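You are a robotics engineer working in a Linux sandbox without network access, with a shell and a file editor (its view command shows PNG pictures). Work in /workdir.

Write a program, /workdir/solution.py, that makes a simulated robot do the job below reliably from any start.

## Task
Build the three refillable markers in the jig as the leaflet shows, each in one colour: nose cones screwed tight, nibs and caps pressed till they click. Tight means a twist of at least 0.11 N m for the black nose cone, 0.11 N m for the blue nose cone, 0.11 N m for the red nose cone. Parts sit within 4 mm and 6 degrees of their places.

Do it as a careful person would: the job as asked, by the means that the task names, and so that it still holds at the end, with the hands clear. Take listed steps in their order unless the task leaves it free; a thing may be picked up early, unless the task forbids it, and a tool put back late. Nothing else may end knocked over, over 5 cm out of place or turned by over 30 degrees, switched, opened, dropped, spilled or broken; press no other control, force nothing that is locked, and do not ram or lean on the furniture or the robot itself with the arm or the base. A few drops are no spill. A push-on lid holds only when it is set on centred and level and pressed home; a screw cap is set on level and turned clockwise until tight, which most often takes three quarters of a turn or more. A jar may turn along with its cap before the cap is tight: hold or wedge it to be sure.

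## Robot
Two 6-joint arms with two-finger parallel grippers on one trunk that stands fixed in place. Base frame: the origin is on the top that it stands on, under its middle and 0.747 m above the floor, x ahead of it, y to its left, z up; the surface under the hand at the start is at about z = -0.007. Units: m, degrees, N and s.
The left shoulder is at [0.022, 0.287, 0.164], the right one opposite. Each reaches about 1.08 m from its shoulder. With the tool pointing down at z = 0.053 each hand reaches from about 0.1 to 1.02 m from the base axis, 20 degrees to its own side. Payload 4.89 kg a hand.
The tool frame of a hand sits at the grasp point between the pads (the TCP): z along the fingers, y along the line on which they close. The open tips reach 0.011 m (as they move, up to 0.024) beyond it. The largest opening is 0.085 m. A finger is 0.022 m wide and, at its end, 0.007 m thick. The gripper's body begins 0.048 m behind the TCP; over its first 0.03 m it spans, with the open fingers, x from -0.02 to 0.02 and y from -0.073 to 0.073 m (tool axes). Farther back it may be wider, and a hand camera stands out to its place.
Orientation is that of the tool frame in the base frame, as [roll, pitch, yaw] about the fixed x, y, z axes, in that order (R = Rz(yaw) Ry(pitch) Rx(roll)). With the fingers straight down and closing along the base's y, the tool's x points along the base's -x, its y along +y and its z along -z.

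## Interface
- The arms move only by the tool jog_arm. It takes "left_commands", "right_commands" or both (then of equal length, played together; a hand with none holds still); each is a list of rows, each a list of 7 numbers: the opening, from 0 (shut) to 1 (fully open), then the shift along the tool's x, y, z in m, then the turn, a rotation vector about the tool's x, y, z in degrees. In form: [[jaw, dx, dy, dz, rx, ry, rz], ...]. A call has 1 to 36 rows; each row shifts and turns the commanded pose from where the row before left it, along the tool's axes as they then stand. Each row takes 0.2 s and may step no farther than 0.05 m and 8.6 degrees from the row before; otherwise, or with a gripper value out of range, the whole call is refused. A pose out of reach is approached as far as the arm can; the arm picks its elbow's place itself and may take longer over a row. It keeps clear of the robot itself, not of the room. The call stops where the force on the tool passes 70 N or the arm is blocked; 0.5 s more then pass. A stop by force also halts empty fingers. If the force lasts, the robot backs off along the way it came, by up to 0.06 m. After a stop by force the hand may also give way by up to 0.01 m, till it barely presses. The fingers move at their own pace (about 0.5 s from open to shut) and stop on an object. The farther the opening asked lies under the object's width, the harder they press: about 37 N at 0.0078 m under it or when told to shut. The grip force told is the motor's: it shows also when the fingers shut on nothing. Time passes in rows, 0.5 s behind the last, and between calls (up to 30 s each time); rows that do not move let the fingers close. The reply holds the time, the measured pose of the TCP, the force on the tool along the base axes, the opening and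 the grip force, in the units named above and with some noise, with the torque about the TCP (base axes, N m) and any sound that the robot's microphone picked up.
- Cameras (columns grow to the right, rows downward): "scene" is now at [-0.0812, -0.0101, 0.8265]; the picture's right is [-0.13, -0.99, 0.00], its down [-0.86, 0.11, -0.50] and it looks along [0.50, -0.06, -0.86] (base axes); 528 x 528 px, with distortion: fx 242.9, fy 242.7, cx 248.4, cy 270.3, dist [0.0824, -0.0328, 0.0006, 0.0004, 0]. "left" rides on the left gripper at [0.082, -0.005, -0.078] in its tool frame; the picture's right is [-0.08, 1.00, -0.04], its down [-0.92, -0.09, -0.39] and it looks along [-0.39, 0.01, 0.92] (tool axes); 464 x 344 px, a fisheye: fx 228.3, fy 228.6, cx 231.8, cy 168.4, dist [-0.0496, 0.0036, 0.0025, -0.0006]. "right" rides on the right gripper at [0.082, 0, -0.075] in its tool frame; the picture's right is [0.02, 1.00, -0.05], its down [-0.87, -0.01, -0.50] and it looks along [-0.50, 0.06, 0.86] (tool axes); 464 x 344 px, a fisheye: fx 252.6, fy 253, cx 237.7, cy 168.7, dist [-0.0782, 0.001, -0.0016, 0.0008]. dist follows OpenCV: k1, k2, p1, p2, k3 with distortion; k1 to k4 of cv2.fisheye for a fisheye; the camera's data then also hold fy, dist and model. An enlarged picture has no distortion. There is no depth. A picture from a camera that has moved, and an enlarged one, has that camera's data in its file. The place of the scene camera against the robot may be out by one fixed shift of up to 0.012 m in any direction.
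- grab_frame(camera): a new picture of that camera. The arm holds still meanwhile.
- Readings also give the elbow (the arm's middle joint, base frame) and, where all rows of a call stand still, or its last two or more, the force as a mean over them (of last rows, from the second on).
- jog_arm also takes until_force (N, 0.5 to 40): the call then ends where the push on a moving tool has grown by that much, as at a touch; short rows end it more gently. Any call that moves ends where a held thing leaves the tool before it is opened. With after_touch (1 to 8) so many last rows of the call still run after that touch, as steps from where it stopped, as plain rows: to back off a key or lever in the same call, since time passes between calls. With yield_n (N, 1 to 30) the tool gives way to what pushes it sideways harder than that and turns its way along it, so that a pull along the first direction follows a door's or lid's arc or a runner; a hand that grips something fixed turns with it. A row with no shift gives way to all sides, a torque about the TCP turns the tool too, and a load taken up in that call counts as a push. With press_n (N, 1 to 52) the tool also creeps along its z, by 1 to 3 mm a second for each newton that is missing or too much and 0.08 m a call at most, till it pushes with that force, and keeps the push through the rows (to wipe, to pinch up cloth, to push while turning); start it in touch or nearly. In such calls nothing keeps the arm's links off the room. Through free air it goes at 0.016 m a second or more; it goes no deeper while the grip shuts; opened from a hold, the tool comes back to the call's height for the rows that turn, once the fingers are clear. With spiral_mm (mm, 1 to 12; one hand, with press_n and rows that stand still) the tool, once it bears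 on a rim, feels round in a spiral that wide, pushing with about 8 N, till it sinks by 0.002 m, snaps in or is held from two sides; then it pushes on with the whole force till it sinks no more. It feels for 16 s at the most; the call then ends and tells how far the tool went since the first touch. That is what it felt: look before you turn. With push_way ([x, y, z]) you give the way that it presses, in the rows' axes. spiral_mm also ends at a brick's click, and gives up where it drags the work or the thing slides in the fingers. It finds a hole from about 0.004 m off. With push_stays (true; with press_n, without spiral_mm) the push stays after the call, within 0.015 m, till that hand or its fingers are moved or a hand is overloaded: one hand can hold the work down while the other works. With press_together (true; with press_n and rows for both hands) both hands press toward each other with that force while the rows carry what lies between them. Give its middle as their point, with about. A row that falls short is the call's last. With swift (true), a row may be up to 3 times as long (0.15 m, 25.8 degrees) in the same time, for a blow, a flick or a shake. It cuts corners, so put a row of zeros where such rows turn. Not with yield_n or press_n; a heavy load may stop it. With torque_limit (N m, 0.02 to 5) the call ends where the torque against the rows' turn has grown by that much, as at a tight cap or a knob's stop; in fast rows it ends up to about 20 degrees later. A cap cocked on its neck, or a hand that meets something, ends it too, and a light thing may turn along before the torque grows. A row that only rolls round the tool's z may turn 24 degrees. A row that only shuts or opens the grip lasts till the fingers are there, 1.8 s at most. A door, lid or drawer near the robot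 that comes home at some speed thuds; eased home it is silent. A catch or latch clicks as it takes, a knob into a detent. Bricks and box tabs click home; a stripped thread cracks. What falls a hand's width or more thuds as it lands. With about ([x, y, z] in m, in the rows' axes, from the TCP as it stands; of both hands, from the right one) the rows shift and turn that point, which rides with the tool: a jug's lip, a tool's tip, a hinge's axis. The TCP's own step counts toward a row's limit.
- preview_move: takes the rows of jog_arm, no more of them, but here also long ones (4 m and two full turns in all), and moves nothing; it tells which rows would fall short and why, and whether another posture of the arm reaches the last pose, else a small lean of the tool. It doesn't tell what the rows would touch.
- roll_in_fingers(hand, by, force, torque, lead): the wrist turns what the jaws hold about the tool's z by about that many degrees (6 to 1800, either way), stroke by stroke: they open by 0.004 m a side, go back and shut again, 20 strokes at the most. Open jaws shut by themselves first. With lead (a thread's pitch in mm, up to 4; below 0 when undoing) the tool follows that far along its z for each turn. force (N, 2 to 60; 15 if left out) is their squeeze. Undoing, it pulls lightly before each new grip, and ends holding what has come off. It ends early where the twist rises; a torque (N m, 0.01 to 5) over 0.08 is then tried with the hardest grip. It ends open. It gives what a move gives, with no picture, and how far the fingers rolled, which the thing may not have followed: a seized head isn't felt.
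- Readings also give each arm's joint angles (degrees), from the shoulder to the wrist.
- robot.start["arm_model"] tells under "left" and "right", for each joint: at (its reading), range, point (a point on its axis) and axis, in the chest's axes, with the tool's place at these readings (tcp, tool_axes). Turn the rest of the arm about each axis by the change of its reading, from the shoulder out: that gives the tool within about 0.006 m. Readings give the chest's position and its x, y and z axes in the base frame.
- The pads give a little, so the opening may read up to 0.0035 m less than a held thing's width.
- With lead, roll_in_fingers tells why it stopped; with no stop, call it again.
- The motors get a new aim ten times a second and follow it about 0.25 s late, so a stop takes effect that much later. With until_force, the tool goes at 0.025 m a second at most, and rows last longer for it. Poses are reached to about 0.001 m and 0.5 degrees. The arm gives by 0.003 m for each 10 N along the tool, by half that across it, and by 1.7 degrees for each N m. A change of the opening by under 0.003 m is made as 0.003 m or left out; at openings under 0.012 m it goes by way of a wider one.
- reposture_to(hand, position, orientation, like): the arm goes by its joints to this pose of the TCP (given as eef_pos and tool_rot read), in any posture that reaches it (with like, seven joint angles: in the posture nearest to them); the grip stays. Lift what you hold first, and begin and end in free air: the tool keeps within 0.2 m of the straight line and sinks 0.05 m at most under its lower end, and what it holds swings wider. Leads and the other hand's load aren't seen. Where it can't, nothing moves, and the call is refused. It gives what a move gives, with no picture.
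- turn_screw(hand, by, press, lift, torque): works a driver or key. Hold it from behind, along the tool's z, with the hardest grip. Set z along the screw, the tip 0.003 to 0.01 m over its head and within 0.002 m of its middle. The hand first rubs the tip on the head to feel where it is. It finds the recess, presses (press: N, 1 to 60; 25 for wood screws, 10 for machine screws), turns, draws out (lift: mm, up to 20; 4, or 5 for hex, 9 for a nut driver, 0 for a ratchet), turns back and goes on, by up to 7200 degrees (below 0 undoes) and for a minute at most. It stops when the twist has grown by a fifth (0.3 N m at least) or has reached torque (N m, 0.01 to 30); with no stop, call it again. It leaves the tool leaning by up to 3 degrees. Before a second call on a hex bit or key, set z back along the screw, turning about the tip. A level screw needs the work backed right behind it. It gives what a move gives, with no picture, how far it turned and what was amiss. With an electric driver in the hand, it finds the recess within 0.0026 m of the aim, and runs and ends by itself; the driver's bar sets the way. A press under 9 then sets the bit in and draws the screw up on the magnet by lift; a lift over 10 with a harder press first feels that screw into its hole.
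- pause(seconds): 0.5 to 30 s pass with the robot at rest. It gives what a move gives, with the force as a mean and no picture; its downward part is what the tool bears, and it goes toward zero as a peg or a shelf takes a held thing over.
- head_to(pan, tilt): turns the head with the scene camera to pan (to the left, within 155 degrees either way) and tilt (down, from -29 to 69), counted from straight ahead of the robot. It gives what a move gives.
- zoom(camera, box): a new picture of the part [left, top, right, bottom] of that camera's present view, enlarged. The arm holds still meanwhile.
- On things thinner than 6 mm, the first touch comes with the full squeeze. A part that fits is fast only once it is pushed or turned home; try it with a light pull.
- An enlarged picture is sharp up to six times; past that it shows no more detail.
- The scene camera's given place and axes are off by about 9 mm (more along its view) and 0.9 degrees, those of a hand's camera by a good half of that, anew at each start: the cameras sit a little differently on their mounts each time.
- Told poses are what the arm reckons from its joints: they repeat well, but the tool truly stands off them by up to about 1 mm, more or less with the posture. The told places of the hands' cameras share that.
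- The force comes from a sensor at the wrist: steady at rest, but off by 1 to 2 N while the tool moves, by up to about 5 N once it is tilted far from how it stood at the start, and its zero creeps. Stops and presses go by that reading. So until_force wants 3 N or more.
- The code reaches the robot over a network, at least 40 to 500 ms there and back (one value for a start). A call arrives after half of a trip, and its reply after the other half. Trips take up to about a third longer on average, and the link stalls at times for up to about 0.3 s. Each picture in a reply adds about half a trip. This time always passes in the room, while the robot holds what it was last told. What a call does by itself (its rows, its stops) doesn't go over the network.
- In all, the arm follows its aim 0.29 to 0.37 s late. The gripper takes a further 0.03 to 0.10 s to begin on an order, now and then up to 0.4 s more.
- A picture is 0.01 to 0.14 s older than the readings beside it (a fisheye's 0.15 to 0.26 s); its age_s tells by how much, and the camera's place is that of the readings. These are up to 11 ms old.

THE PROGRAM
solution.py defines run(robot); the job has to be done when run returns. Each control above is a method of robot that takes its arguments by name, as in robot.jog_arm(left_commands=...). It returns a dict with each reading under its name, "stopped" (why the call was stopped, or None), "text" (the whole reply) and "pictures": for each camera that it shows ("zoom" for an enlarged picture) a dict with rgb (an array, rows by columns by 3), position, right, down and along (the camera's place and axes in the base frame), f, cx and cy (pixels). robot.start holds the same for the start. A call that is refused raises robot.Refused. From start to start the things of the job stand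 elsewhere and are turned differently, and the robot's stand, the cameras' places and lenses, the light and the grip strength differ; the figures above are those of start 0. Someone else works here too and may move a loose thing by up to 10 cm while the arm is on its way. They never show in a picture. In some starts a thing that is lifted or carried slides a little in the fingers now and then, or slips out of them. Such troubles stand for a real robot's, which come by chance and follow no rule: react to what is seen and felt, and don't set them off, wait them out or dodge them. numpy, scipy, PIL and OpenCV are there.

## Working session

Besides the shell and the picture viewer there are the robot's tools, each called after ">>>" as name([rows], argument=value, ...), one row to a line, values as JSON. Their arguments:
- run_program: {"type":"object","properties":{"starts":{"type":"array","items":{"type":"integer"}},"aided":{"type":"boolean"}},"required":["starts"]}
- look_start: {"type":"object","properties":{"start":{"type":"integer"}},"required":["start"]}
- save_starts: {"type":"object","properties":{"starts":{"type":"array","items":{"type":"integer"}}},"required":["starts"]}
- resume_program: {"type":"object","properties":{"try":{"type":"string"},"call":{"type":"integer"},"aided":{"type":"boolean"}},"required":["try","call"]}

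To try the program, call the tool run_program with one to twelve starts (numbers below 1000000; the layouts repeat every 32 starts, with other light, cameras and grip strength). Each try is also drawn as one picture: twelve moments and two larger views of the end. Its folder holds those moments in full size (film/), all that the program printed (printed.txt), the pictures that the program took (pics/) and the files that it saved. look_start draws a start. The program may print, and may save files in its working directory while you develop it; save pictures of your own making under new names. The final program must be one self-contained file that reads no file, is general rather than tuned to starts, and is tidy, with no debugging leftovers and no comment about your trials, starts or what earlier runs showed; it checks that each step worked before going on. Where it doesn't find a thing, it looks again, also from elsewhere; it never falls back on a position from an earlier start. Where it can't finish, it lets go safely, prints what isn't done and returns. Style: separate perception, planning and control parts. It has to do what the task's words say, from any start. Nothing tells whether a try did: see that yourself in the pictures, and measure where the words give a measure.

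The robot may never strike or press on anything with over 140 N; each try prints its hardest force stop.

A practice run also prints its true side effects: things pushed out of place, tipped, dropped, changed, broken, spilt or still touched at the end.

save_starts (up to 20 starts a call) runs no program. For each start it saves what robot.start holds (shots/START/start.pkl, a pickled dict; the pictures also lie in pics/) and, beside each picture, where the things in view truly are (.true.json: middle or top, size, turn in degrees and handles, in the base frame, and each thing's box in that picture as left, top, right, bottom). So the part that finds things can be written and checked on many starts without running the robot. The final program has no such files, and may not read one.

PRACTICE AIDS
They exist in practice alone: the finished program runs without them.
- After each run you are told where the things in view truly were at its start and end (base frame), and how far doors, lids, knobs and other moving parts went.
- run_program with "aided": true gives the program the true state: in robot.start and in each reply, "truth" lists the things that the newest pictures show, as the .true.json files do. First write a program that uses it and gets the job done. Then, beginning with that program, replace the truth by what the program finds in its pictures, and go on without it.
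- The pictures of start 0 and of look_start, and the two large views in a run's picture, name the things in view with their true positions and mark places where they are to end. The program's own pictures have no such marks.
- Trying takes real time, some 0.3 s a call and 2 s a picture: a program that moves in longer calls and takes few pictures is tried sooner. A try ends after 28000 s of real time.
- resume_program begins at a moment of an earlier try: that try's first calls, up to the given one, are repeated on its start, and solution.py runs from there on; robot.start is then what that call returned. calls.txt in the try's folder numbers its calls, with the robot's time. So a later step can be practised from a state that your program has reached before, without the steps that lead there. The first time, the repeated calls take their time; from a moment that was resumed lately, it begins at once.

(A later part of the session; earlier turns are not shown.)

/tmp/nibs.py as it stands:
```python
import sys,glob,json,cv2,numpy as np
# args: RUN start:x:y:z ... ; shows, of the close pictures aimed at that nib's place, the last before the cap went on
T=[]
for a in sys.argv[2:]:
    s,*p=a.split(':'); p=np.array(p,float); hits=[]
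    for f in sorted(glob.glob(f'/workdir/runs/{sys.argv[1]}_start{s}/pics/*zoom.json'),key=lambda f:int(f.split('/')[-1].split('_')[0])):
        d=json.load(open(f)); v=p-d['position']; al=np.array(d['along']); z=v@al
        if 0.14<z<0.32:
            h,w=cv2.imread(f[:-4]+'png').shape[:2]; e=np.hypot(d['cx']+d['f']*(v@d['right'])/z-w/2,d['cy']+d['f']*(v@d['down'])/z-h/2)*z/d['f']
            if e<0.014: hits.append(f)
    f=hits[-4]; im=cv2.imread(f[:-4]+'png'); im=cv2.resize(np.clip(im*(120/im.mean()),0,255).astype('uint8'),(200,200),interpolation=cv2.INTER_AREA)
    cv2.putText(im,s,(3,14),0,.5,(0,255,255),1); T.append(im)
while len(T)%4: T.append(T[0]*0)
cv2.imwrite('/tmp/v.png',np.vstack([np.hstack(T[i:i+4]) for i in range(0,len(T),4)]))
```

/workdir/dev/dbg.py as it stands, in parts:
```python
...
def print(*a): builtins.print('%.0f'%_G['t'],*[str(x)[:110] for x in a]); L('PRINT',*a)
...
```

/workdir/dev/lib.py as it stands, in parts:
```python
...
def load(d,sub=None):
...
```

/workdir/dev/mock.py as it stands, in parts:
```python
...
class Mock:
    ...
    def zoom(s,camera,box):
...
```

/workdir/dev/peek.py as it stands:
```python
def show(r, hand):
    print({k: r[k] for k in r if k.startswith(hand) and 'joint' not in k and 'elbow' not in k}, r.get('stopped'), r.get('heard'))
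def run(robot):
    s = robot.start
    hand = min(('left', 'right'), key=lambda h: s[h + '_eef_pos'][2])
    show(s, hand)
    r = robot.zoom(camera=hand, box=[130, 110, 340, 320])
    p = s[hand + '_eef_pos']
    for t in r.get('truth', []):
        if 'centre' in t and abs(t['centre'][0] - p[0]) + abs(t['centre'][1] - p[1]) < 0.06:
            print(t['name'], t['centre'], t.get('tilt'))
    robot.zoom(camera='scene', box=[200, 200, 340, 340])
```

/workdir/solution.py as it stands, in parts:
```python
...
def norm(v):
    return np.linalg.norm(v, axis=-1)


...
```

>>> resume_program(try="047_start168", call=262, aided=true)

```text
start 168: the program ran to its end; ended at 616 s after 57 calls; force stops 0; side effects: the hand isn't clear of rm barrel red; picture: runs/052_start168/film.png
truly, at the start (base frame, m): black barrel middle [0.278, 0.224, 0.022], turned 89.0 degrees; black ink cartridge middle [0.43, 0.158, 0.059], turned -114.0 degrees; blue barrel middle [0.277, 0.16, 0.022], turned -91.0 degrees; blue ink cartridge middle [0.429, 0.094, 0.059], turned 157.0 degrees; red barrel middle [0.276, 0.096, 0.022], turned -91.0 degrees; red ink cartridge middle [0.431, 0.223, 0.059], turned 126.0 degrees; black nose cone middle [0.454, -0.265, 0.017], turned -52.0 degrees; black felt nib middle [0.315, -0.459, 0.007], turned 14.0 degrees; black broad cap middle [0.419, -0.387, 0.016], turned -32.0 degrees; blue nose cone middle [0.269, -0.458, 0.017], turned -146.0 degrees; blue felt nib middle [0.324, -0.321, 0.007], turned -3.0 degrees; blue broad cap middle [0.629, -0.28, 0.007], turned 15.0 degrees; red nose cone middle [0.206, -0.353, 0.017], turned 3.0 degrees; red felt nib middle [0.385, -0.358, 0.007], turned -10.0 degrees; red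 broad cap middle [0.257, -0.32, 0.016], turned 39.0 degrees; refillable marker leaflet middle [0.64, 0.104, 0.126], turned -91.0 degrees
truly, at the end (base frame, m): black barrel middle [0.384, -0.014, 0.059], turned -80.0 degrees; black ink cartridge middle [0.384, -0.015, 0.068], turned -131.0 degrees; blue barrel middle [0.384, -0.093, 0.059], turned 140.0 degrees; blue ink cartridge middle [0.384, -0.093, 0.068], turned 139.0 degrees; red barrel middle [0.383, -0.172, 0.059], turned 133.0 degrees; black broad cap middle [0.42, -0.385, 0.016], turned 56.0 degrees; blue felt nib middle [0.324, -0.321, 0.007], turned 12.0 degrees; blue broad cap middle [0.629, -0.28, 0.007], turned 15.0 degrees; red nose cone middle [0.383, -0.172, 0.124], turned -66.0 degrees; red felt nib middle [0.385, -0.358, 0.007], turned -36.0 degrees; red broad cap middle [0.259, -0.322, 0.016], turned -51.0 degrees; marker jig middle [0.378, -0.093, 0.023], turned -91.0 degrees; marker parts board middle [0.358, -0.092, 0.014], turned -91.0 degrees; refillable marker leaflet middle [0.64, 0.104, 0.126], turned -91.0 degrees
    [('red barrel', [0.383, -0.172, 0.059], 0), ('red nose cone', [0.384, -0.174, 0.129], 3)]
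[ 0.9 -0.9 -0.1] [-2.3  1.7  0.7] [-2.2  1.6  1.7] True
[-1.1  0.5 -0.1] [-2.4  1.6  1.7] [-2.8  1.7  2.9] True
[ 1.1  1.3 -0.4] [-3.1  1.4  1. ] [-3.   1.7  1.8] True
[-1.2 -1.6 -0.1] [-2.1  1.7  1.1] [-2.2  2.3  1.9] True
[-0.8  2.4 -3.9] [-2.2  1.4  0.9] [-2.7  1.8  1.1] True
    [('red barrel', [0.383, -0.172, 0.06], 0), ('red nose cone', [0.383, -0.172, 0.125], 0)]
again, now that it is down
[ 0.   1.2 -4.7] [-4.5  6.   1.3] [-5.1  5.2  2.6] True
[-2.1  1.4 -4.5] [ 0.2  1.9 -0.1] [-1.9  2.   1.5] True
[-0.1  3.6 -4.4] [-3.7 -1.5  0.4] [-3.1 -2.   1.6] True
[-1.6  1.2 -4.7] [-1.5  3.2  0.8] [-2.4  2.8  2.3] True
[-1.3  3.6 -4.2] [ 0.1 -1.2  0. ] [-0.8 -0.3  1.7] True
[ 0.2  2.3 -4.6] [-5.3  1.   0.7] [-4.3  1.   1.8] True
[-0.5  1.9 -4.7] [-4.7  1.  -0.8] [-4.2  1.6  2. ] True
    [('red barrel', [0.383, -0.172, 0.059], 0), ('red nose cone', [0.384, -0.172, 0.125], 0)]
    [('red barrel', [0.383, -0.172, 0.059], 0), ('red nose cone', [0.383, -0.172, 0.124], 0)]
```

```bash
cd /workdir && cp dev/peek.py solution.py && sed -i 's/< 0.06/< 0.12/' solution.py
```

```text
(no output)
```

>>> resume_program(try="046_start35", call=221, aided=true)

```text
start 35: the program ran to its end; ended at 450 s after 2 calls; force stops 0; side effects: rm core black is still touched; picture: runs/053_start35/film.png
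truly, at the start (base frame, m): black barrel middle [0.263, 0.299, 0.025], turned -92.0 degrees; black ink cartridge middle [0.413, 0.231, 0.062], turned 53.0 degrees; blue barrel middle [0.259, 0.171, 0.025], turned 88.0 degrees; blue ink cartridge middle [0.412, 0.167, 0.062], turned 95.0 degrees; red barrel middle [0.261, 0.235, 0.025], turned -92.0 degrees; red ink cartridge middle [0.415, 0.295, 0.062], turned 163.0 degrees; black nose cone middle [0.271, -0.106, 0.02], turned 76.0 degrees; black felt nib middle [0.192, -0.216, 0.01], turned 84.0 degrees; black broad cap middle [0.435, 0.132, 0.019], turned -173.0 degrees; blue nose cone middle [0.201, -0.322, 0.02], turned 38.0 degrees; blue felt nib middle [0.477, -0.078, 0.01], turned -175.0 degrees; blue broad cap middle [0.471, -0.225, 0.019], turned 153.0 degrees; red nose cone middle [0.271, -0.328, 0.02], turned 109.0 degrees; red felt nib middle [0.229, -0.209, 0.01], turned -175.0 degrees; red broad cap middle [0.269, -0.033, 0.019], turned 45.0 degrees; refillable marker leaflet middle [0.623, 0.175, 0.129], turned -92.0 degrees
truly, at the end (base frame, m): black barrel middle [0.366, 0.058, 0.063], turned -101.0 degrees; black ink cartridge middle [0.359, 0.078, 0.099], turned 32.0 degrees; blue barrel middle [0.363, -0.019, 0.062], turned 180.0 degrees; blue ink cartridge middle [0.363, -0.019, 0.071], turned 76.0 degrees; red barrel middle [0.362, -0.097, 0.062], turned 130.0 degrees; red ink cartridge middle [0.362, -0.098, 0.071], turned 118.0 degrees; black nose cone middle [0.268, -0.105, 0.019], turned 166.0 degrees; black felt nib middle [0.191, -0.216, 0.01], turned -163.0 degrees; black broad cap middle [0.435, 0.13, 0.019], turned -82.0 degrees; blue nose cone middle [0.2, -0.32, 0.02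], turned 128.0 degrees; blue felt nib middle [0.477, -0.079, 0.01], turned -83.0 degrees; blue broad cap middle [0.47, -0.227, 0.019], turned -115.0 degrees; red nose cone middle [0.269, -0.328, 0.02], turned -162.0 degrees; red felt nib middle [0.229, -0.21, 0.01], turned -83.0 degrees; red broad cap middle [0.267, -0.031, 0.019], turned 136.0 degrees; marker jig middle [0.358, -0.018, 0.026], turned -92.0 degrees
{'left_eef_pos': [0.3638, 0.063, 0.1709], 'left_tool_rot': [-179.7, 0.0, -69.0], 'left_ft_force': [-0.9, -0.1, 2.2], 'left_ft_torque': [0.04, -0.16, 0.01], 'left_gripper_width': 0.0153, 'left_finger_force': 35.9} stopped in row 23 (left hand): the force on the tool changed by as much as was asked; the commanded pose now lies on the row's line, as far along as the tool got None
black barrel [0.366, 0.058, 0.063] 3
black ink cartridge [0.359, 0.078, 0.099] 18
blue barrel [0.363, -0.019, 0.062] 0
blue ink cartridge [0.363, -0.019, 0.071] 1
marker jig [0.358, -0.018, 0.026] 0
```

```bash
cd /workdir && cat src/*.py > solution.py && export OMP_NUM_THREADS=1 && python3 - <<'E'
import glob,cv2,numpy as np,json
fs=sorted(glob.glob('runs/047_start170/pics/*zoom.json'),key=lambda f:int(f.split('/')[-1].split('_')[0]))
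T=[]
for f in fs:
    d=json.load(open(f)); n=int(f.split('/')[-1].split('_')[0])
    for p in ([0.177,-0.45,0.009],[0.269,-0.284,0.018]):
        v=np.array(p)-d['position']; z=v@d['along']
        if n>500 and 0<z<0.33 and np.linalg.norm(v-z*np.array(d['along']))<0.02:
            im=cv2.imread(f[:-4]+'png'); im=cv2.resize(np.clip(im*(120/im.mean()),0,255).astype('uint8'),(160,160),interpolation=cv2.INTER_AREA)
            cv2.putText(im,str(n),(3,14),0,.5,(0,255,255),1); T.append(im); break
while len(T)%6: T.append(T[0]*0)
cv2.imwrite('/tmp/v.png',np.vstack([np.hstack(T[i:i+6]) for i in range(0,len(T),6)]))
E
```

```text
(no output)
```

View /tmp/v.png

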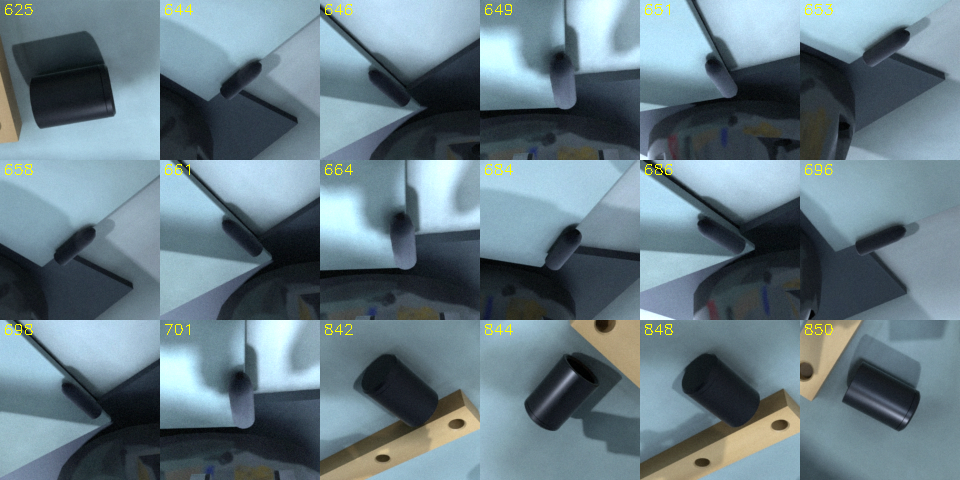

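```bash
cd /workdir && cat src/*.py > solution.py && cp solution.py /tmp/solution_054.py && rm -rf /tmp/src_054 && cp -r src /tmp/src_054 && diff /tmp/solution_044.py solution.py; python3 -m py_compile solution.py && awk 'length>120' solution.py | wc -l; grep -nE "open\(|truth|pickle|import " solution.py
```

```text
2029,2030c2029,2030
<         """Grips a part, gently if it is a thin cap, and lifts it clear."""
<         arm.set_fingers(grasp.width - (0.005 if part.kind == "cap" else 0.012))
---
>         """Grips a part and lifts it clear."""
>         arm.set_fingers(grasp.width - 0.012)
2120a2121,2122
>         if kind == "cone" and above(step.rest) > 0.0005:
>             self.nestle(arm)
2124a2127,2137
> 
>     @staticmethod
>     def nestle(arm):
>         """Feels to all sides whether the held part, which may stand on a rim, goes deeper; if not, puts it back."""
>         first = arm.tool
>         for aside in PECKS[::-1]:
>             arm.rise(0.002)
>             arm.settle(shifted(first, UP * 0.002 + 1.5 * aside))
>             arm.lower(0.009, TOUCH, 0.001)
>             if arm.tool[2, 3] < first[2, 3] - 0.0015:
>                 return
0
7:import itertools
8:from dataclasses import dataclass, replace
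9:from functools import lru_cache
11:import cv2
12:import numpy as np
13:from scipy import ndimage
14:from scipy.optimize import least_squares
15:from scipy.spatial.transform import Rotation
```

>>> run_program(starts=[172,173,174,175,176,177,178,179,180,181,182,183])

```text
start 172: the program ran to its end; ended at 1575 s after 718 calls; force stops 0; side effects: none; picture: runs/054_start172/film.png
truly, at the start (base frame, m): black barrel middle [0.261, 0.315, 0.018], turned 88.0 degrees; black ink cartridge middle [0.408, 0.369, 0.053], turned -117.0 degrees; blue barrel middle [0.258, 0.254, 0.018], turned 88.0 degrees; blue ink cartridge middle [0.403, 0.248, 0.053], turned 90.0 degrees; red barrel middle [0.263, 0.375, 0.018], turned 88.0 degrees; red ink cartridge middle [0.406, 0.308, 0.053], turned -156.0 degrees; black nose cone middle [0.467, -0.194, 0.013], turned 153.0 degrees; black felt nib middle [0.224, -0.208, 0.004], turned 91.0 degrees; black broad cap middle [0.479, 0.083, 0.012], turned 101.0 degrees; blue nose cone middle [0.273, 0.114, 0.013], turned 41.0 degrees; blue felt nib middle [0.459, -0.118, 0.004], turned 3.0 degrees; blue broad cap middle [0.435, -0.027, 0.012], turned 18.0 degrees; red nose cone middle [0.203, -0.31, 0.004], turned -25.0 degrees; red felt nib middle [0.399, -0.113, 0.004], turned 24.0 degrees; red broad cap middle [0.599, -0.112, 0.004], turned -18.0 degrees; refillable marker leaflet middle [0.618, 0.26, 0.123], turned -92.0 degrees
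truly, at the end (base frame, m): black barrel middle [0.358, 0.146, 0.053], turned -99.0 degrees; black ink cartridge middle [0.358, 0.146, 0.062], turned -172.0 degrees; blue barrel middle [0.355, 0.072, 0.053], turned 176.0 degrees; blue ink cartridge middle [0.355, 0.071, 0.062], turned 47.0 degrees; red barrel middle [0.352, -0.004, 0.053], turned 16.0 degrees; red ink cartridge middle [0.351, -0.004, 0.062], turned 151.0 degrees; black nose cone middle [0.358, 0.146, 0.11], turned 29.0 degrees; black broad cap middle [0.358, 0.146, 0.136], turned 120.0 degrees; blue nose cone middle [0.355, 0.072, 0.11], turned 127.0 degrees; blue felt nib middle [0.355, 0.072, 0.131], turned 53.0 degrees; blue broad cap middle [0.355, 0.072, 0.136], turned 7.0 degrees; red nose cone middle [0.352, -0.004, 0.11], turned 44.0 degrees; red felt nib middle [0.352, -0.004, 0.131], turned 161.0 degrees; red broad cap middle [0.352, -0.004, 0.136], turned 145.0 degrees
All three markers are built.

start 173: the program ran to its end; ended at 1713 s after 772 calls; force stops 0; side effects: none; picture: runs/054_start173/film.png
truly, at the start (base frame, m): black barrel middle [0.178, 0.161, 0.021], turned 101.0 degrees; black ink cartridge middle [0.296, 0.309, 0.056], turned -148.0 degrees; blue barrel middle [0.166, 0.221, 0.021], turned -79.0 degrees; blue ink cartridge middle [0.32, 0.19, 0.056], turned 45.0 degrees; red barrel middle [0.155, 0.28, 0.021], turned 101.0 degrees; red ink cartridge middle [0.308, 0.249, 0.056], turned 173.0 degrees; black nose cone middle [0.252, -0.395, 0.008], turned 150.0 degrees; black felt nib middle [0.443, -0.183, 0.007], turned -167.0 degrees; black broad cap middle [0.216, -0.334, 0.015], turned 100.0 degrees; blue nose cone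 middle [0.25, -0.242, 0.016], turned 21.0 degrees; blue felt nib middle [0.262, -0.285, 0.007], turned 127.0 degrees; blue broad cap middle [0.405, -0.061, 0.016], turned 86.0 degrees; red nose cone middle [0.36, -0.413, 0.008], turned 91.0 degrees; red felt nib middle [0.473, -0.341, -0.001], turned -80.0 degrees; red broad cap middle [0.412, 0.165, 0.015], turned 89.0 degrees; refillable marker leaflet middle [0.526, 0.254, 0.126], turned -79.0 degrees
truly, at the end (base frame, m): black barrel middle [0.301, 0.082, 0.056], turned 86.0 degrees; blue barrel middle [0.316, 0.008, 0.056], turned -89.0 degrees; blue ink cartridge middle [0.316, 0.008, 0.065], turned 8.0 degrees; red barrel middle [0.331, -0.065, 0.056], turned 176.0 degrees; red ink cartridge middle [0.331, -0.066, 0.065], turned 115.0 degrees; black nose cone middle [0.301, 0.082, 0.113], turned -151.0 degrees; black felt nib middle [0.301, 0.082, 0.134], turned 2.0 degrees; black broad cap middle [0.301, 0.082, 0.138], turned 79.0 degrees; blue nose cone middle [0.316, 0.008, 0.113], turned 121.0 degrees; blue broad cap middle [0.316, 0.008, 0.138], turned 26.0 degrees; red nose cone middle [0.331, -0.065, 0.113], turned -158.0 degrees; red felt nib middle [0.331, -0.065, 0.134], turned -2.0 degrees; red broad cap middle [0.331, -0.065, 0.138], turned 15.0 degrees
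All three markers are built.

start 174: the program ran to its end; ended at 1451 s after 734 calls; force stops 0; side effects: none; picture: runs/054_start174/film.png
truly, at the start (base frame, m): black barrel middle [0.241, 0.095, 0.021], turned 97.0 degrees; black ink cartridge middle [0.373, 0.237, 0.056], turned 43.0 degrees; blue barrel middle [0.225, 0.218, 0.021], turned -83.0 degrees; blue ink cartridge middle [0.381, 0.176, 0.056], turned 54.0 degrees; red barrel middle [0.233, 0.157, 0.021], turned -83.0 degrees; red ink cartridge middle [0.389, 0.114, 0.056], turned 171.0 degrees; black nose cone middle [0.414, -0.415, 0.015], turned 105.0 degrees; black felt nib middle [0.407, -0.258, 0.006], turned -86.0 degrees; black broad cap middle [0.506, -0.162, 0.014], turned 35.0 degrees; blue nose cone middle [0.453, -0.157, 0.015], turned 39.0 degrees; blue felt nib middle [0.322, -0.382, 0.006], turned 14.0 degrees; blue broad cap middle [0.431, -0.344, 0.014], turned 47.0 degrees; red nose cone middle [0.267, 0.027, 0.015], turned -54.0 degrees; red felt nib middle [0.34, -0.429, 0.006], turned 21.0 degrees; red broad cap middle [0.471, -0.11, 0.014], turned 152.0 degrees; refillable marker leaflet middle [0.589, 0.186, 0.125], turned -82.0 degrees
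truly, at the end (base frame, m): black barrel middle [0.362, 0.004, 0.056], turned -120.0 degrees; black ink cartridge middle [0.362, 0.004, 0.065], turned -13.0 degrees; blue barrel middle [0.371, -0.072, 0.056], turned 118.0 degrees; blue ink cartridge middle [0.372, -0.072, 0.065], turned 1.0 degrees; red barrel middle [0.381, -0.148, 0.056], turned 124.0 degrees; red ink cartridge middle [0.381, -0.149, 0.065], turned 133.0 degrees; black nose cone middle [0.362, 0.004, 0.114], turned 16.0 degrees; black felt nib middle [0.362, 0.004, 0.136], turned 56.0 degrees; black broad cap middle [0.362, 0.004, 0.141], turned 45.0 degrees; blue nose cone middle [0.371, -0.072, 0.114], turned 171.0 degrees; blue felt nib middle [0.371, -0.072, 0.136], turned -25.0 degrees; blue broad cap middle [0.371, -0.072, 0.141], turned 6.0 degrees; red nose cone middle [0.381, -0.148, 0.114], turned -157.0 degrees; red felt nib middle [0.381, -0.148, 0.136], turned 0.0 degrees; red broad cap middle [0.381, -0.148, 0.141], turned 20.0 degrees
red cone: the red cone is no longer where it was
blue nib: stopped in row 4 (right hand): the held thing left the tool; the commanded pose is now the measured one
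All three markers are built.

start 175: the program ran to its end; ended at 1611 s after 716 calls; force stops 0; side effects: none; picture: runs/054_start175/film.png
truly, at the start (base frame, m): black barrel middle [0.177, 0.268, 0.019], turned -81.0 degrees; black ink cartridge middle [0.326, 0.227, 0.055], turned 1.0 degrees; blue barrel middle [0.189, 0.144, 0.019], turned 99.0 degrees; blue ink cartridge middle [0.336, 0.166, 0.055], turned -17.0 degrees; red barrel middle [0.179, 0.205, 0.019], turned -81.0 degrees; red ink cartridge middle [0.317, 0.289, 0.055], turned -47.0 degrees; black nose cone middle [0.438, -0.212, 0.013], turned -83.0 degrees; black felt nib middle [0.457, 0.036, -0.005], turned -9.0 degrees; black broad cap middle [0.411, -0.143, 0.013], turned -124.0 degrees; blue nose cone middle [0.27, -0.29, 0.013], turned 50.0 degrees; blue felt nib middle [0.44, -0.346, 0.004], turned -23.0 degrees; blue broad cap middle [0.44, -0.091, 0.013], turned -93.0 degrees; red nose cone middle [0.254, -0.16, 0.013], turned 176.0 degrees; red felt nib middle [0.244, -0.239, 0.004], turned 159.0 degrees; red broad cap middle [0.389, -0.266, 0.013], turned 162.0 degrees; refillable marker leaflet middle [0.543, 0.215, 0.123], turned -81.0 degrees
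truly, at the end (base frame, m): black barrel middle [0.309, 0.055, 0.055], turned -135.0 degrees; black ink cartridge middle [0.309, 0.054, 0.064], turned -53.0 degrees; blue barrel middle [0.321, -0.021, 0.055], turned 110.0 degrees; blue ink cartridge middle [0.321, -0.022, 0.064], turned -68.0 degrees; red barrel middle [0.333, -0.097, 0.055], turned 117.0 degrees; red ink cartridge middle [0.333, -0.097, 0.064], turned -121.0 degrees; black nose cone middle [0.309, 0.055, 0.113], turned -46.0 degrees; black felt nib middle [0.309, 0.055, 0.135], turned -166.0 degrees; black broad cap middle [0.309, 0.055, 0.139], turned 41.0 degrees; blue nose cone middle [0.321, -0.021, 0.113], turned -98.0 degrees; blue felt nib middle [0.321, -0.021, 0.135], turned -20.0 degrees; blue broad cap middle [0.321, -0.021, 0.139], turned 42.0 degrees; red nose cone middle [0.333, -0.097, 0.113], turned -143.0 degrees; red broad cap middle [0.333, -0.097, 0.139], turned -18.0 degrees
black nib: the fingers cannot get at it
All three markers are built.

start 176: the program ran to its end; ended at 1590 s after 731 calls; force stops 0; side effects: none; picture: runs/054_start176/film.png
truly, at the start (base frame, m): black barrel middle [0.296, 0.077, 0.023], turned 82.0 degrees; black ink cartridge middle [0.449, 0.056, 0.06], turned -43.0 degrees; blue barrel middle [0.314, 0.205, 0.023], turned -99.0 degrees; blue ink cartridge middle [0.458, 0.12, 0.06], turned 56.0 degrees; red barrel middle [0.305, 0.141, 0.023], turned 82.0 degrees; red ink cartridge middle [0.467, 0.185, 0.06], turned -51.0 degrees; black nose cone middle [0.277, -0.437, 0.017], turned -7.0 degrees; black felt nib middle [0.342, 0.019, 0.008], turned 175.0 degrees; black broad cap middle [0.48, -0.161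, 0.017], turned 111.0 degrees; blue nose cone middle [0.468, -0.394, 0.017], turned -115.0 degrees; blue felt nib middle [0.31, -0.164, 0.008], turned -54.0 degrees; blue broad cap middle [0.474, -0.268, 0.017], turned 86.0 degrees; red nose cone middle [0.278, -0.372, 0.017], turned -107.0 degrees; red felt nib middle [0.278, -0.286, 0.008], turned 129.0 degrees; red broad cap middle [0.194, -0.382, 0.017], turned 12.0 degrees; refillable marker leaflet middle [0.659, 0.039, 0.126], turned -98.0 degrees
truly, at the end (base frame, m): black barrel middle [0.392, -0.045, 0.06], turned -118.0 degrees; black ink cartridge middle [0.393, -0.045, 0.069], turned -68.0 degrees; blue barrel middle [0.381, -0.125, 0.06], turned 122.0 degrees; blue ink cartridge middle [0.382, -0.124, 0.069], turned 35.0 degrees; red barrel middle [0.371, -0.204, 0.06], turned 152.0 degrees; red ink cartridge middle [0.371, -0.204, 0.069], turned -101.0 degrees; black nose cone middle [0.392, -0.045, 0.12], turned -18.0 degrees; black felt nib middle [0.392, -0.045, 0.143], turned 57.0 degrees; black broad cap middle [0.392, -0.045, 0.148], turned 32.0 degrees; blue nose cone middle [0.381, -0.125, 0.12], turned -63.0 degrees; blue felt nib middle [0.381, -0.125, 0.143], turned 45.0 degrees; blue broad cap middle [0.381, -0.125, 0.148], turned -7.0 degrees; red nose cone middle [0.371, -0.204, 0.12], turned -66.0 degrees; red felt nib middle [0.371, -0.204, 0.143], turned -22.0 degrees; red broad cap middle [0.371, -0.204, 0.148], turned 3.0 degrees
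All three markers are built.

start 177: the program ran to its end; ended at 1479 s after 679 calls; force stops 0; side effects: none; picture: runs/054_start177/film.png
truly, at the start (base frame, m): black barrel middle [0.286, 0.205, 0.027], turned -98.0 degrees; black ink cartridge middle [0.435, 0.183, 0.063], turned -168.0 degrees; blue barrel middle [0.295, 0.267, 0.027], turned -98.0 degrees; blue ink cartridge middle [0.453, 0.308, 0.063], turned -13.0 degrees; red barrel middle [0.304, 0.329, 0.027], turned 82.0 degrees; red ink cartridge middle [0.444, 0.245, 0.063], turned 168.0 degrees; black nose cone middle [0.28, 0.0, 0.021], turned 59.0 degrees; black felt nib middle [0.252, -0.225, 0.012], turned 32.0 degrees; black broad cap middle [0.344, -0.213, 0.02], turned 61.0 degrees; blue nose cone middle [0.419, -0.353, 0.021], turned 134.0 degrees; blue felt nib middle [0.414, -0.284, 0.012], turned -169.0 degrees; blue broad cap middle [0.206, -0.268, 0.02], turned 101.0 degrees; red nose cone middle [0.333, -0.423, 0.012], turned 65.0 degrees; red felt nib middle [0.171, -0.186, 0.012], turned 95.0 degrees; red broad cap middle [0.326, -0.338, 0.02], turned -177.0 degrees; refillable marker leaflet middle [0.648, 0.166, 0.131], turned -98.0 degrees
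truly, at the end (base frame, m): black barrel middle [0.378, 0.084, 0.063], turned -125.0 degrees; black ink cartridge middle [0.378, 0.083, 0.072], turned 154.0 degrees; blue barrel middle [0.366, 0.007, 0.063], turned 106.0 degrees; blue ink cartridge middle [0.367, 0.007, 0.072], turned -79.0 degrees; red barrel middle [0.356, -0.069, 0.063], turned 122.0 degrees; red ink cartridge middle [0.356, -0.069, 0.072], turned 112.0 degrees; black nose cone middle [0.378, 0.084, 0.121], turned -72.0 degrees; black felt nib middle [0.378, 0.084, 0.144], turned -25.0 degrees; black broad cap middle [0.378, 0.084, 0.148], turned 144.0 degrees; blue nose cone middle [0.366, 0.007, 0.121], turned -121.0 degrees; blue felt nib middle [0.366, 0.007, 0.144], turned -26.0 degrees; blue broad cap middle [0.366, 0.007, 0.148], turned 23.0 degrees; red nose cone middle [0.356, -0.069, 0.121], turned 175.0 degrees; red felt nib middle [0.356, -0.069, 0.144], turned -41.0 degrees; red broad cap middle [0.356, -0.069, 0.148], turned -11.0 degrees
All three markers are built.

start 178: the program ran to its end; ended at 1595 s after 731 calls; force stops 0; side effects: none; picture: runs/054_start178/film.png
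truly, at the start (base frame, m): black barrel middle [0.315, 0.313, 0.024], turned 82.0 degrees; black ink cartridge middle [0.45, 0.234, 0.058], turned 166.0 degrees; blue barrel middle [0.307, 0.253, 0.024], turned -98.0 degrees; blue ink cartridge middle [0.458, 0.294, 0.058], turned 32.0 degrees; red barrel middle [0.299, 0.193, 0.024], turned -99.0 degrees; red ink cartridge middle [0.442, 0.174, 0.058], turned 28.0 degrees; black nose cone middle [0.494, -0.234, 0.01], turned -50.0 degrees; black felt nib middle [0.294, -0.065, 0.009], turned -20.0 degrees; black broad cap middle [0.503, -0.088, 0.014], turned -43.0 degrees; blue nose cone middle [0.281, -0.305, 0.018], turned -27.0 degrees; blue felt nib middle [0.274, -0.248, 0.009], turned -69.0 degrees; blue broad cap middle [0.278, -0.099, 0.018], turned 104.0 degrees; red nose cone middle [0.284, -0.01, 0.018], turned 118.0 degrees; red felt nib middle [0.412, -0.227, 0.009], turned 3.0 degrees; red broad cap middle [0.377, -0.296, 0.018], turned 8.0 degrees; refillable marker leaflet middle [0.65, 0.15, 0.129], turned -100.0 degrees
truly, at the end (base frame, m): black barrel middle [0.388, 0.076, 0.058], turned -99.0 degrees; black ink cartridge middle [0.388, 0.076, 0.067], turned 122.0 degrees; blue barrel middle [0.378, 0.002, 0.058], turned 110.0 degrees; blue ink cartridge middle [0.378, 0.002, 0.067], turned -25.0 degrees; red barrel middle [0.368, -0.071, 0.058], turned 118.0 degrees; red ink cartridge middle [0.368, -0.071, 0.067], turned -10.0 degrees; black nose cone middle [0.388, 0.076, 0.115], turned -155.0 degrees; black felt nib middle [0.388, 0.076, 0.136], turned 73.0 degrees; black broad cap middle [0.388, 0.076, 0.14], turned 7.0 degrees; blue nose cone middle [0.378, 0.002, 0.115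], turned -65.0 degrees; blue broad cap middle [0.378, 0.002, 0.14], turned 33.0 degrees; red nose cone middle [0.368, -0.071, 0.115], turned 140.0 degrees; red felt nib middle [0.368, -0.071, 0.136], turned -6.0 degrees; red broad cap middle [0.368, -0.071, 0.14], turned -25.0 degrees
black nib: the black nib is no longer where it was
All three markers are built.

start 179: the program ran to its end; ended at 1751 s after 748 calls; force stops 0; side effects: none; picture: runs/054_start179/film.png
truly, at the start (base frame, m): black barrel middle [0.148, 0.219, 0.02], turned 101.0 degrees; black ink cartridge middle [0.309, 0.186, 0.057], turned 36.0 degrees; blue barrel middle [0.166, 0.159, 0.02], turned 101.0 degrees; blue ink cartridge middle [0.284, 0.311, 0.057], turned 49.0 degrees; red barrel middle [0.135, 0.282, 0.02], turned 101.0 degrees; red ink cartridge middle [0.297, 0.249, 0.057], turned 60.0 degrees; black nose cone middle [0.221, -0.461, 0.006], turned 82.0 degrees; black felt nib middle [0.445, -0.1, 0.005], turned 97.0 degrees; black broad cap middle [0.424, -0.202, 0.014], turned -163.0 degrees; blue nose cone middle [0.081, 0.044, 0.006], turned -139.0 degrees; blue felt nib middle [0.44, -0.067, 0.005], turned -130.0 degrees; blue broad cap middle [0.238, -0.169, 0.014], turned 113.0 degrees; red nose cone middle [0.253, -0.255, 0.015], turned -113.0 degrees; red felt nib middle [0.332, -0.141, 0.005], turned 155.0 degrees; red broad cap middle [0.443, -0.355, 0.014], turned -170.0 degrees; refillable marker leaflet middle [0.514, 0.243, 0.124], turned -79.0 degrees
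truly, at the end (base frame, m): black barrel middle [0.289, 0.073, 0.057], turned 50.0 degrees; black ink cartridge middle [0.289, 0.073, 0.066], turned -2.0 degrees; blue barrel middle [0.304, -0.004, 0.057], turned 52.0 degrees; blue ink cartridge middle [0.305, -0.004, 0.066], turned -24.0 degrees; red barrel middle [0.319, -0.081, 0.057], turned 174.0 degrees; red ink cartridge middle [0.32, -0.081, 0.066], turned 3.0 degrees; black nose cone middle [0.289, 0.073, 0.116], turned -6.0 degrees; black felt nib middle [0.289, 0.073, 0.139], turned -126.0 degrees; black broad cap middle [0.289, 0.073, 0.143], turned 57.0 degrees; blue nose cone middle [0.304, -0.004, 0.116], turned -16.0 degrees; blue felt nib middle [0.304, -0.004, 0.139], turned -25.0 degrees; blue broad cap middle [0.304, -0.004, 0.143], turned -175.0 degrees; red nose cone middle [0.319, -0.081, 0.116], turned 6.0 degrees; red felt nib middle [0.319, -0.081, 0.139], turned -10.0 degrees; red broad cap middle [0.319, -0.081, 0.143], turned -4.0 degrees
All three markers are built.

start 180: the program ran to its end; ended at 1638 s after 743 calls; force stops 0; side effects: none; picture: runs/054_start180/film.png
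truly, at the start (base frame, m): black barrel middle [0.285, 0.216, 0.019], turned 92.0 degrees; black ink cartridge middle [0.439, 0.156, 0.056], turned -15.0 degrees; blue barrel middle [0.283, 0.28, 0.019], turned -90.0 degrees; blue ink cartridge middle [0.437, 0.22, 0.056], turned 170.0 degrees; red barrel middle [0.286, 0.152, 0.019], turned -88.0 degrees; red ink cartridge middle [0.435, 0.284, 0.056], turned -46.0 degrees; black nose cone middle [0.604, -0.265, 0.005], turned 140.0 degrees; black felt nib middle [0.479, 0.032, 0.004], turned 138.0 degrees; black broad cap middle [0.333, -0.259, 0.013], turned 67.0 degrees; blue nose cone middle [0.519, -0.101, 0.014], turned -59.0 degrees; blue felt nib middle [0.474, -0.401, 0.004], turned -157.0 degrees; blue broad cap middle [0.317, -0.128, 0.013], turned 134.0 degrees; red nose cone middle [0.285, -0.309, 0.014], turned -29.0 degrees; red felt nib middle [0.568, -0.185, -0.005], turned 164.0 degrees; red broad cap middle [0.447, -0.245, 0.013], turned 158.0 degrees; refillable marker leaflet middle [0.648, 0.194, 0.123], turned -89.0 degrees
truly, at the end (base frame, m): black barrel middle [0.4, 0.047, 0.056], turned -97.0 degrees; black ink cartridge middle [0.399, 0.047, 0.065], turned -44.0 degrees; blue barrel middle [0.402, -0.032, 0.056], turned 121.0 degrees; blue ink cartridge middle [0.402, -0.032, 0.065], turned 121.0 degrees; red barrel middle [0.403, -0.11, 0.056], turned -132.0 degrees; red ink cartridge middle [0.404, -0.11, 0.065], turned -116.0 degrees; black nose cone middle [0.4, 0.047, 0.115], turned 38.0 degrees; black felt nib middle [0.4, 0.047, 0.138], turned 100.0 degrees; black broad cap middle [0.4, 0.047, 0.142], turned 71.0 degrees; blue nose cone middle [0.402, -0.032, 0.115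], turned -143.0 degrees; blue felt nib middle [0.402, -0.032, 0.138], turned -4.0 degrees; blue broad cap middle [0.402, -0.032, 0.142], turned 6.0 degrees; red nose cone middle [0.403, -0.11, 0.115], turned 175.0 degrees; red felt nib middle [0.403, -0.11, 0.138], turned -17.0 degrees; red broad cap middle [0.403, -0.11, 0.142], turned 22.0 degrees
black nib: the black nib is no longer where it was
black nib: the black nib is no longer where it was
All three markers are built.

start 181: the program ran to its end; ended at 1618 s after 749 calls; force stops 0; side effects: none; picture: runs/054_start181/film.png
truly, at the start (base frame, m): black barrel middle [0.292, 0.204, 0.021], turned 84.0 degrees; black ink cartridge middle [0.436, 0.187, 0.057], turned 85.0 degrees; blue barrel middle [0.294, 0.267, 0.021], turned 83.0 degrees; blue ink cartridge middle [0.451, 0.312, 0.057], turned -121.0 degrees; red barrel middle [0.312, 0.329, 0.021], turned 84.0 degrees; red ink cartridge middle [0.444, 0.249, 0.057], turned 8.0 degrees; black nose cone middle [0.274, -0.297, 0.015], turned -73.0 degrees; black felt nib middle [0.157, -0.287, 0.006], turned 76.0 degrees; black broad cap middle [0.441, -0.251, 0.015], turned 129.0 degrees; blue nose cone middle [0.432, -0.014, 0.015], turned 130.0 degrees; blue felt nib middle [0.179, -0.252, 0.006], turned 96.0 degrees; blue broad cap middle [0.273, -0.071, 0.015], turned 48.0 degrees; red nose cone middle [0.287, 0.038, 0.015], turned -128.0 degrees; red felt nib middle [0.409, -0.208, 0.006], turned 157.0 degrees; red broad cap middle [0.44, -0.142, 0.015], turned 32.0 degrees; refillable marker leaflet middle [0.643, 0.185, 0.125], turned -95.0 degrees
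truly, at the end (base frame, m): black barrel middle [0.382, 0.086, 0.057], turned 44.0 degrees; black ink cartridge middle [0.383, 0.085, 0.066], turned 55.0 degrees; blue barrel middle [0.372, 0.008, 0.057], turned 152.0 degrees; blue ink cartridge middle [0.373, 0.008, 0.066], turned 177.0 degrees; red barrel middle [0.363, -0.069, 0.057], turned -34.0 degrees; red ink cartridge middle [0.363, -0.069, 0.066], turned -54.0 degrees; black nose cone middle [0.382, 0.086, 0.116], turned 171.0 degrees; black broad cap middle [0.382, 0.086, 0.143], turned 32.0 degrees; blue nose cone middle [0.372, 0.008, 0.116], turned -114.0 degrees; blue broad cap middle [0.372, 0.008, 0.143], turned -8.0 degrees; red nose cone middle [0.363, -0.069, 0.116], turned 2.0 degrees; red felt nib middle [0.363, -0.069, 0.138], turned -31.0 degrees; red broad cap middle [0.363, -0.069, 0.143], turned -5.0 degrees
All three markers are built.

start 182: the program ran to its end; ended at 1416 s after 681 calls; force stops 0; side effects: none; picture: runs/054_start182/film.png
truly, at the start (base frame, m): black barrel middle [0.201, 0.218, 0.026], turned 97.0 degrees; black ink cartridge middle [0.349, 0.237, 0.062], turned -58.0 degrees; blue barrel middle [0.209, 0.156, 0.026], turned -81.0 degrees; blue ink cartridge middle [0.358, 0.175, 0.062], turned -80.0 degrees; red barrel middle [0.193, 0.28, 0.026], turned 97.0 degrees; red ink cartridge middle [0.341, 0.3, 0.062], turned -101.0 degrees; black nose cone middle [0.286, -0.152, 0.02], turned -166.0 degrees; black felt nib middle [0.25, 0.022, 0.011], turned 142.0 degrees; black broad cap middle [0.212, -0.25, 0.02], turned -89.0 degrees; blue nose cone middle [0.253, -0.377, 0.02], turned 39.0 degrees; blue felt nib middle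 [0.249, -0.278, 0.011], turned 100.0 degrees; blue broad cap middle [0.449, -0.127, 0.02], turned -130.0 degrees; red nose cone middle [0.555, -0.287, 0.012], turned -5.0 degrees; red felt nib middle [0.471, -0.387, 0.002], turned 95.0 degrees; red broad cap middle [0.404, -0.166, 0.02], turned -93.0 degrees; refillable marker leaflet middle [0.566, 0.219, 0.13], turned -83.0 degrees
truly, at the end (base frame, m): black barrel middle [0.329, 0.064, 0.062], turned 55.0 degrees; black ink cartridge middle [0.329, 0.064, 0.071], turned -106.0 degrees; blue barrel middle [0.34, -0.012, 0.062], turned 127.0 degrees; blue ink cartridge middle [0.34, -0.013, 0.071], turned -116.0 degrees; red barrel middle [0.349, -0.089, 0.062], turned 141.0 degrees; red ink cartridge middle [0.349, -0.09, 0.071], turned -168.0 degrees; black nose cone middle [0.329, 0.064, 0.12], turned 118.0 degrees; black felt nib middle [0.329, 0.064, 0.142], turned 47.0 degrees; black broad cap middle [0.329, 0.064, 0.147], turned 88.0 degrees; blue nose cone middle [0.34, -0.012, 0.12], turned 48.0 degrees; blue broad cap middle [0.34, -0.012, 0.147], turned 2.0 degrees; red nose cone middle [0.349, -0.089, 0.12], turned -113.0 degrees; red felt nib middle [0.349, -0.089, 0.142], turned -109.0 degrees; red broad cap middle [0.349, -0.089, 0.147], turned -27.0 degrees
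All three markers are built.

start 183: the program ran to its end; ended at 1417 s after 686 calls; force stops 0; side effects: none; picture: runs/054_start183/film.png
truly, at the start (base frame, m): black barrel middle [0.258, 0.31, 0.022], turned -88.0 degrees; black ink cartridge middle [0.406, 0.316, 0.058], turned 57.0 degrees; blue barrel middle [0.26, 0.248, 0.022], turned -88.0 degrees; blue ink cartridge middle [0.411, 0.192, 0.058], turned 35.0 degrees; red barrel middle [0.263, 0.186, 0.022], turned 92.0 degrees; red ink cartridge middle [0.408, 0.254, 0.058], turned -14.0 degrees; black nose cone middle [0.438, -0.374, 0.008], turned -104.0 degrees; black felt nib middle [0.321, -0.116, 0.007], turned -111.0 degrees; black broad cap middle [0.542, -0.138, 0.008], turned 21.0 degrees; blue nose cone middle [0.297, 0.046, 0.017], turned -39.0 degrees; blue felt nib middle [0.46, -0.263, 0.007], turned 24.0 degrees; blue broad cap middle [0.322, -0.298, 0.016], turned -18.0 degrees; red nose cone middle [0.291, -0.241, 0.017], turned 143.0 degrees; red felt nib middle [0.419, -0.145, 0.007], turned 73.0 degrees; red broad cap middle [0.497, -0.096, 0.016], turned 84.0 degrees; refillable marker leaflet middle [0.616, 0.222, 0.127], turned -88.0 degrees
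truly, at the end (base frame, m): black barrel middle [0.374, 0.085, 0.058], turned -110.0 degrees; black ink cartridge middle [0.374, 0.085, 0.067], turned 5.0 degrees; blue barrel middle [0.377, 0.009, 0.058], turned 119.0 degrees; blue ink cartridge middle [0.378, 0.008, 0.067], turned -5.0 degrees; red barrel middle [0.38, -0.068, 0.058], turned 161.0 degrees; red ink cartridge middle [0.38, -0.069, 0.067], turned -64.0 degrees; black nose cone middle [0.374, 0.085, 0.116], turned 0.0 degrees; black felt nib middle [0.374, 0.085, 0.138], turned -24.0 degrees; black broad cap middle [0.374, 0.085, 0.142], turned -44.0 degrees; blue nose cone middle [0.377, 0.009, 0.116], turned 127.0 degrees; blue felt nib middle [0.377, 0.009, 0.138], turned -33.0 degrees; blue broad cap middle [0.377, 0.009, 0.142], turned -5.0 degrees; red nose cone middle [0.38, -0.068, 0.116], turned -41.0 degrees; red felt nib middle [0.38, -0.068, 0.138], turned -30.0 degrees; red broad cap middle [0.38, -0.068, 0.142], turned -52.0 degrees
All three markers are built.
```

```bash
cd /workdir && export OMP_NUM_THREADS=1 && timeout 400 python3 /tmp/nibs.py 054 172:.358:.146:.131 173:.316:.008:.134 175:.333:-.097:.135 178:.378:.002:.136 181:.382:.086:.138 181:.372:.008:.138 182:.34:-.012:.142 && python3 - <<'E'
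import glob,json,cv2,numpy as np
p=np.array([.301,.082,.105]); hits=[]
for f in sorted(glob.glob('runs/054_start173/pics/*zoom.json'),key=lambda f:int(f.split('/')[-1].split('_')[0])):
    d=json.load(open(f)); v=p-d['position']; al=np.array(d['along']); z=v@al
    if .12<z<.32 and np.linalg.norm(v-z*al)<.012: hits.append(f)
print([h.split('/')[-1] for h in hits])
T=[cv2.resize(cv2.imread(h[:-4]+'png'),(200,200),interpolation=cv2.INTER_AREA) for h in hits[2:6]]
cv2.imwrite('/tmp/v.png',np.vstack([cv2.imread('/tmp/v.png'),np.hstack(T)]))
E
```

```text
['168_zoom.json', '169_zoom.json', '180_zoom.json']Traceback (most recent call last):
  File "<stdin>", line 8, in <module>
    return _nx.concatenate(arrs, 0, dtype=dtype, casting=casting)
           ~~~~~~~~~~~~~~~^^^^^^^^^^^^^^^^^^^^^^^^^^^^^^^^^^^^^^^
ValueError: all the input array dimensions except for the concatenation axis must match exactly, but along dimension 1, the array at index 0 has size 800 and the array at index 1 has size 200
```

View /tmp/v.png

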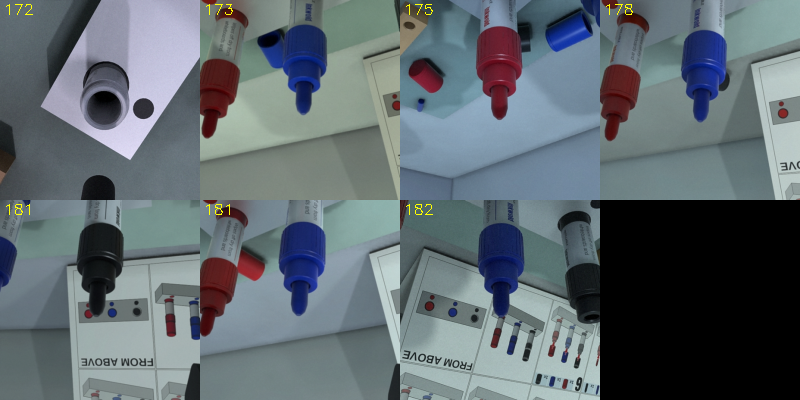

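```bash
cd /workdir && export OMP_NUM_THREADS=1 && cat > /tmp/at.py <<'E'
import glob,json,cv2,numpy as np,sys
# RUN start:x:y:z ... : the last 12 close pictures aimed near that place, one row each
rows=[]
for a in sys.argv[2:]:
    s,*p=a.split(':'); p=np.array(p,float); T=[]
    for f in sorted(glob.glob(f'/workdir/runs/{sys.argv[1]}_start{s}/pics/*zoom.json'),key=lambda f:int(f.split('/')[-1].split('_')[0])):
        d=json.load(open(f)); v=p-d['position']; al=np.array(d['along']); z=v@al
        if .13<z<.34 and np.linalg.norm(v-z*al)<.03:
            im=cv2.imread(f[:-4]+'png'); im=cv2.resize(np.clip(im*(120/im.mean()),0,255).astype('uint8'),(120,120),interpolation=cv2.INTER_AREA)
            cv2.putText(im,s+'/'+f.split('/')[-1].split('_')[0],(3,12),0,.4,(0,255,255),1); T.append(im)
    rows.append(np.hstack(([T[0]*0]*12+T)[-12:]))
cv2.imwrite('/tmp/v.png',np.vstack(rows))
E
timeout 300 python3 /tmp/at.py 054 172:.358:.146:.115 173:.301:.082:.11
```

```text
(no output)
```

View /tmp/v.png

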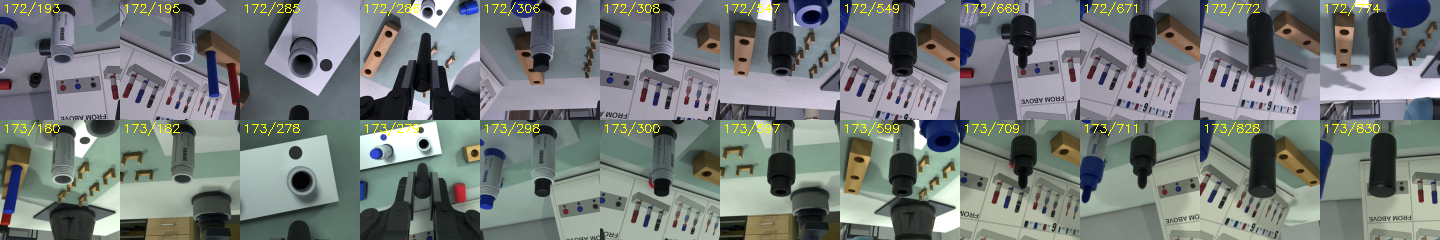

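```bash
cd /workdir && cmp solution.py /tmp/solution_054.py && echo unchanged
```

```text
unchanged
```

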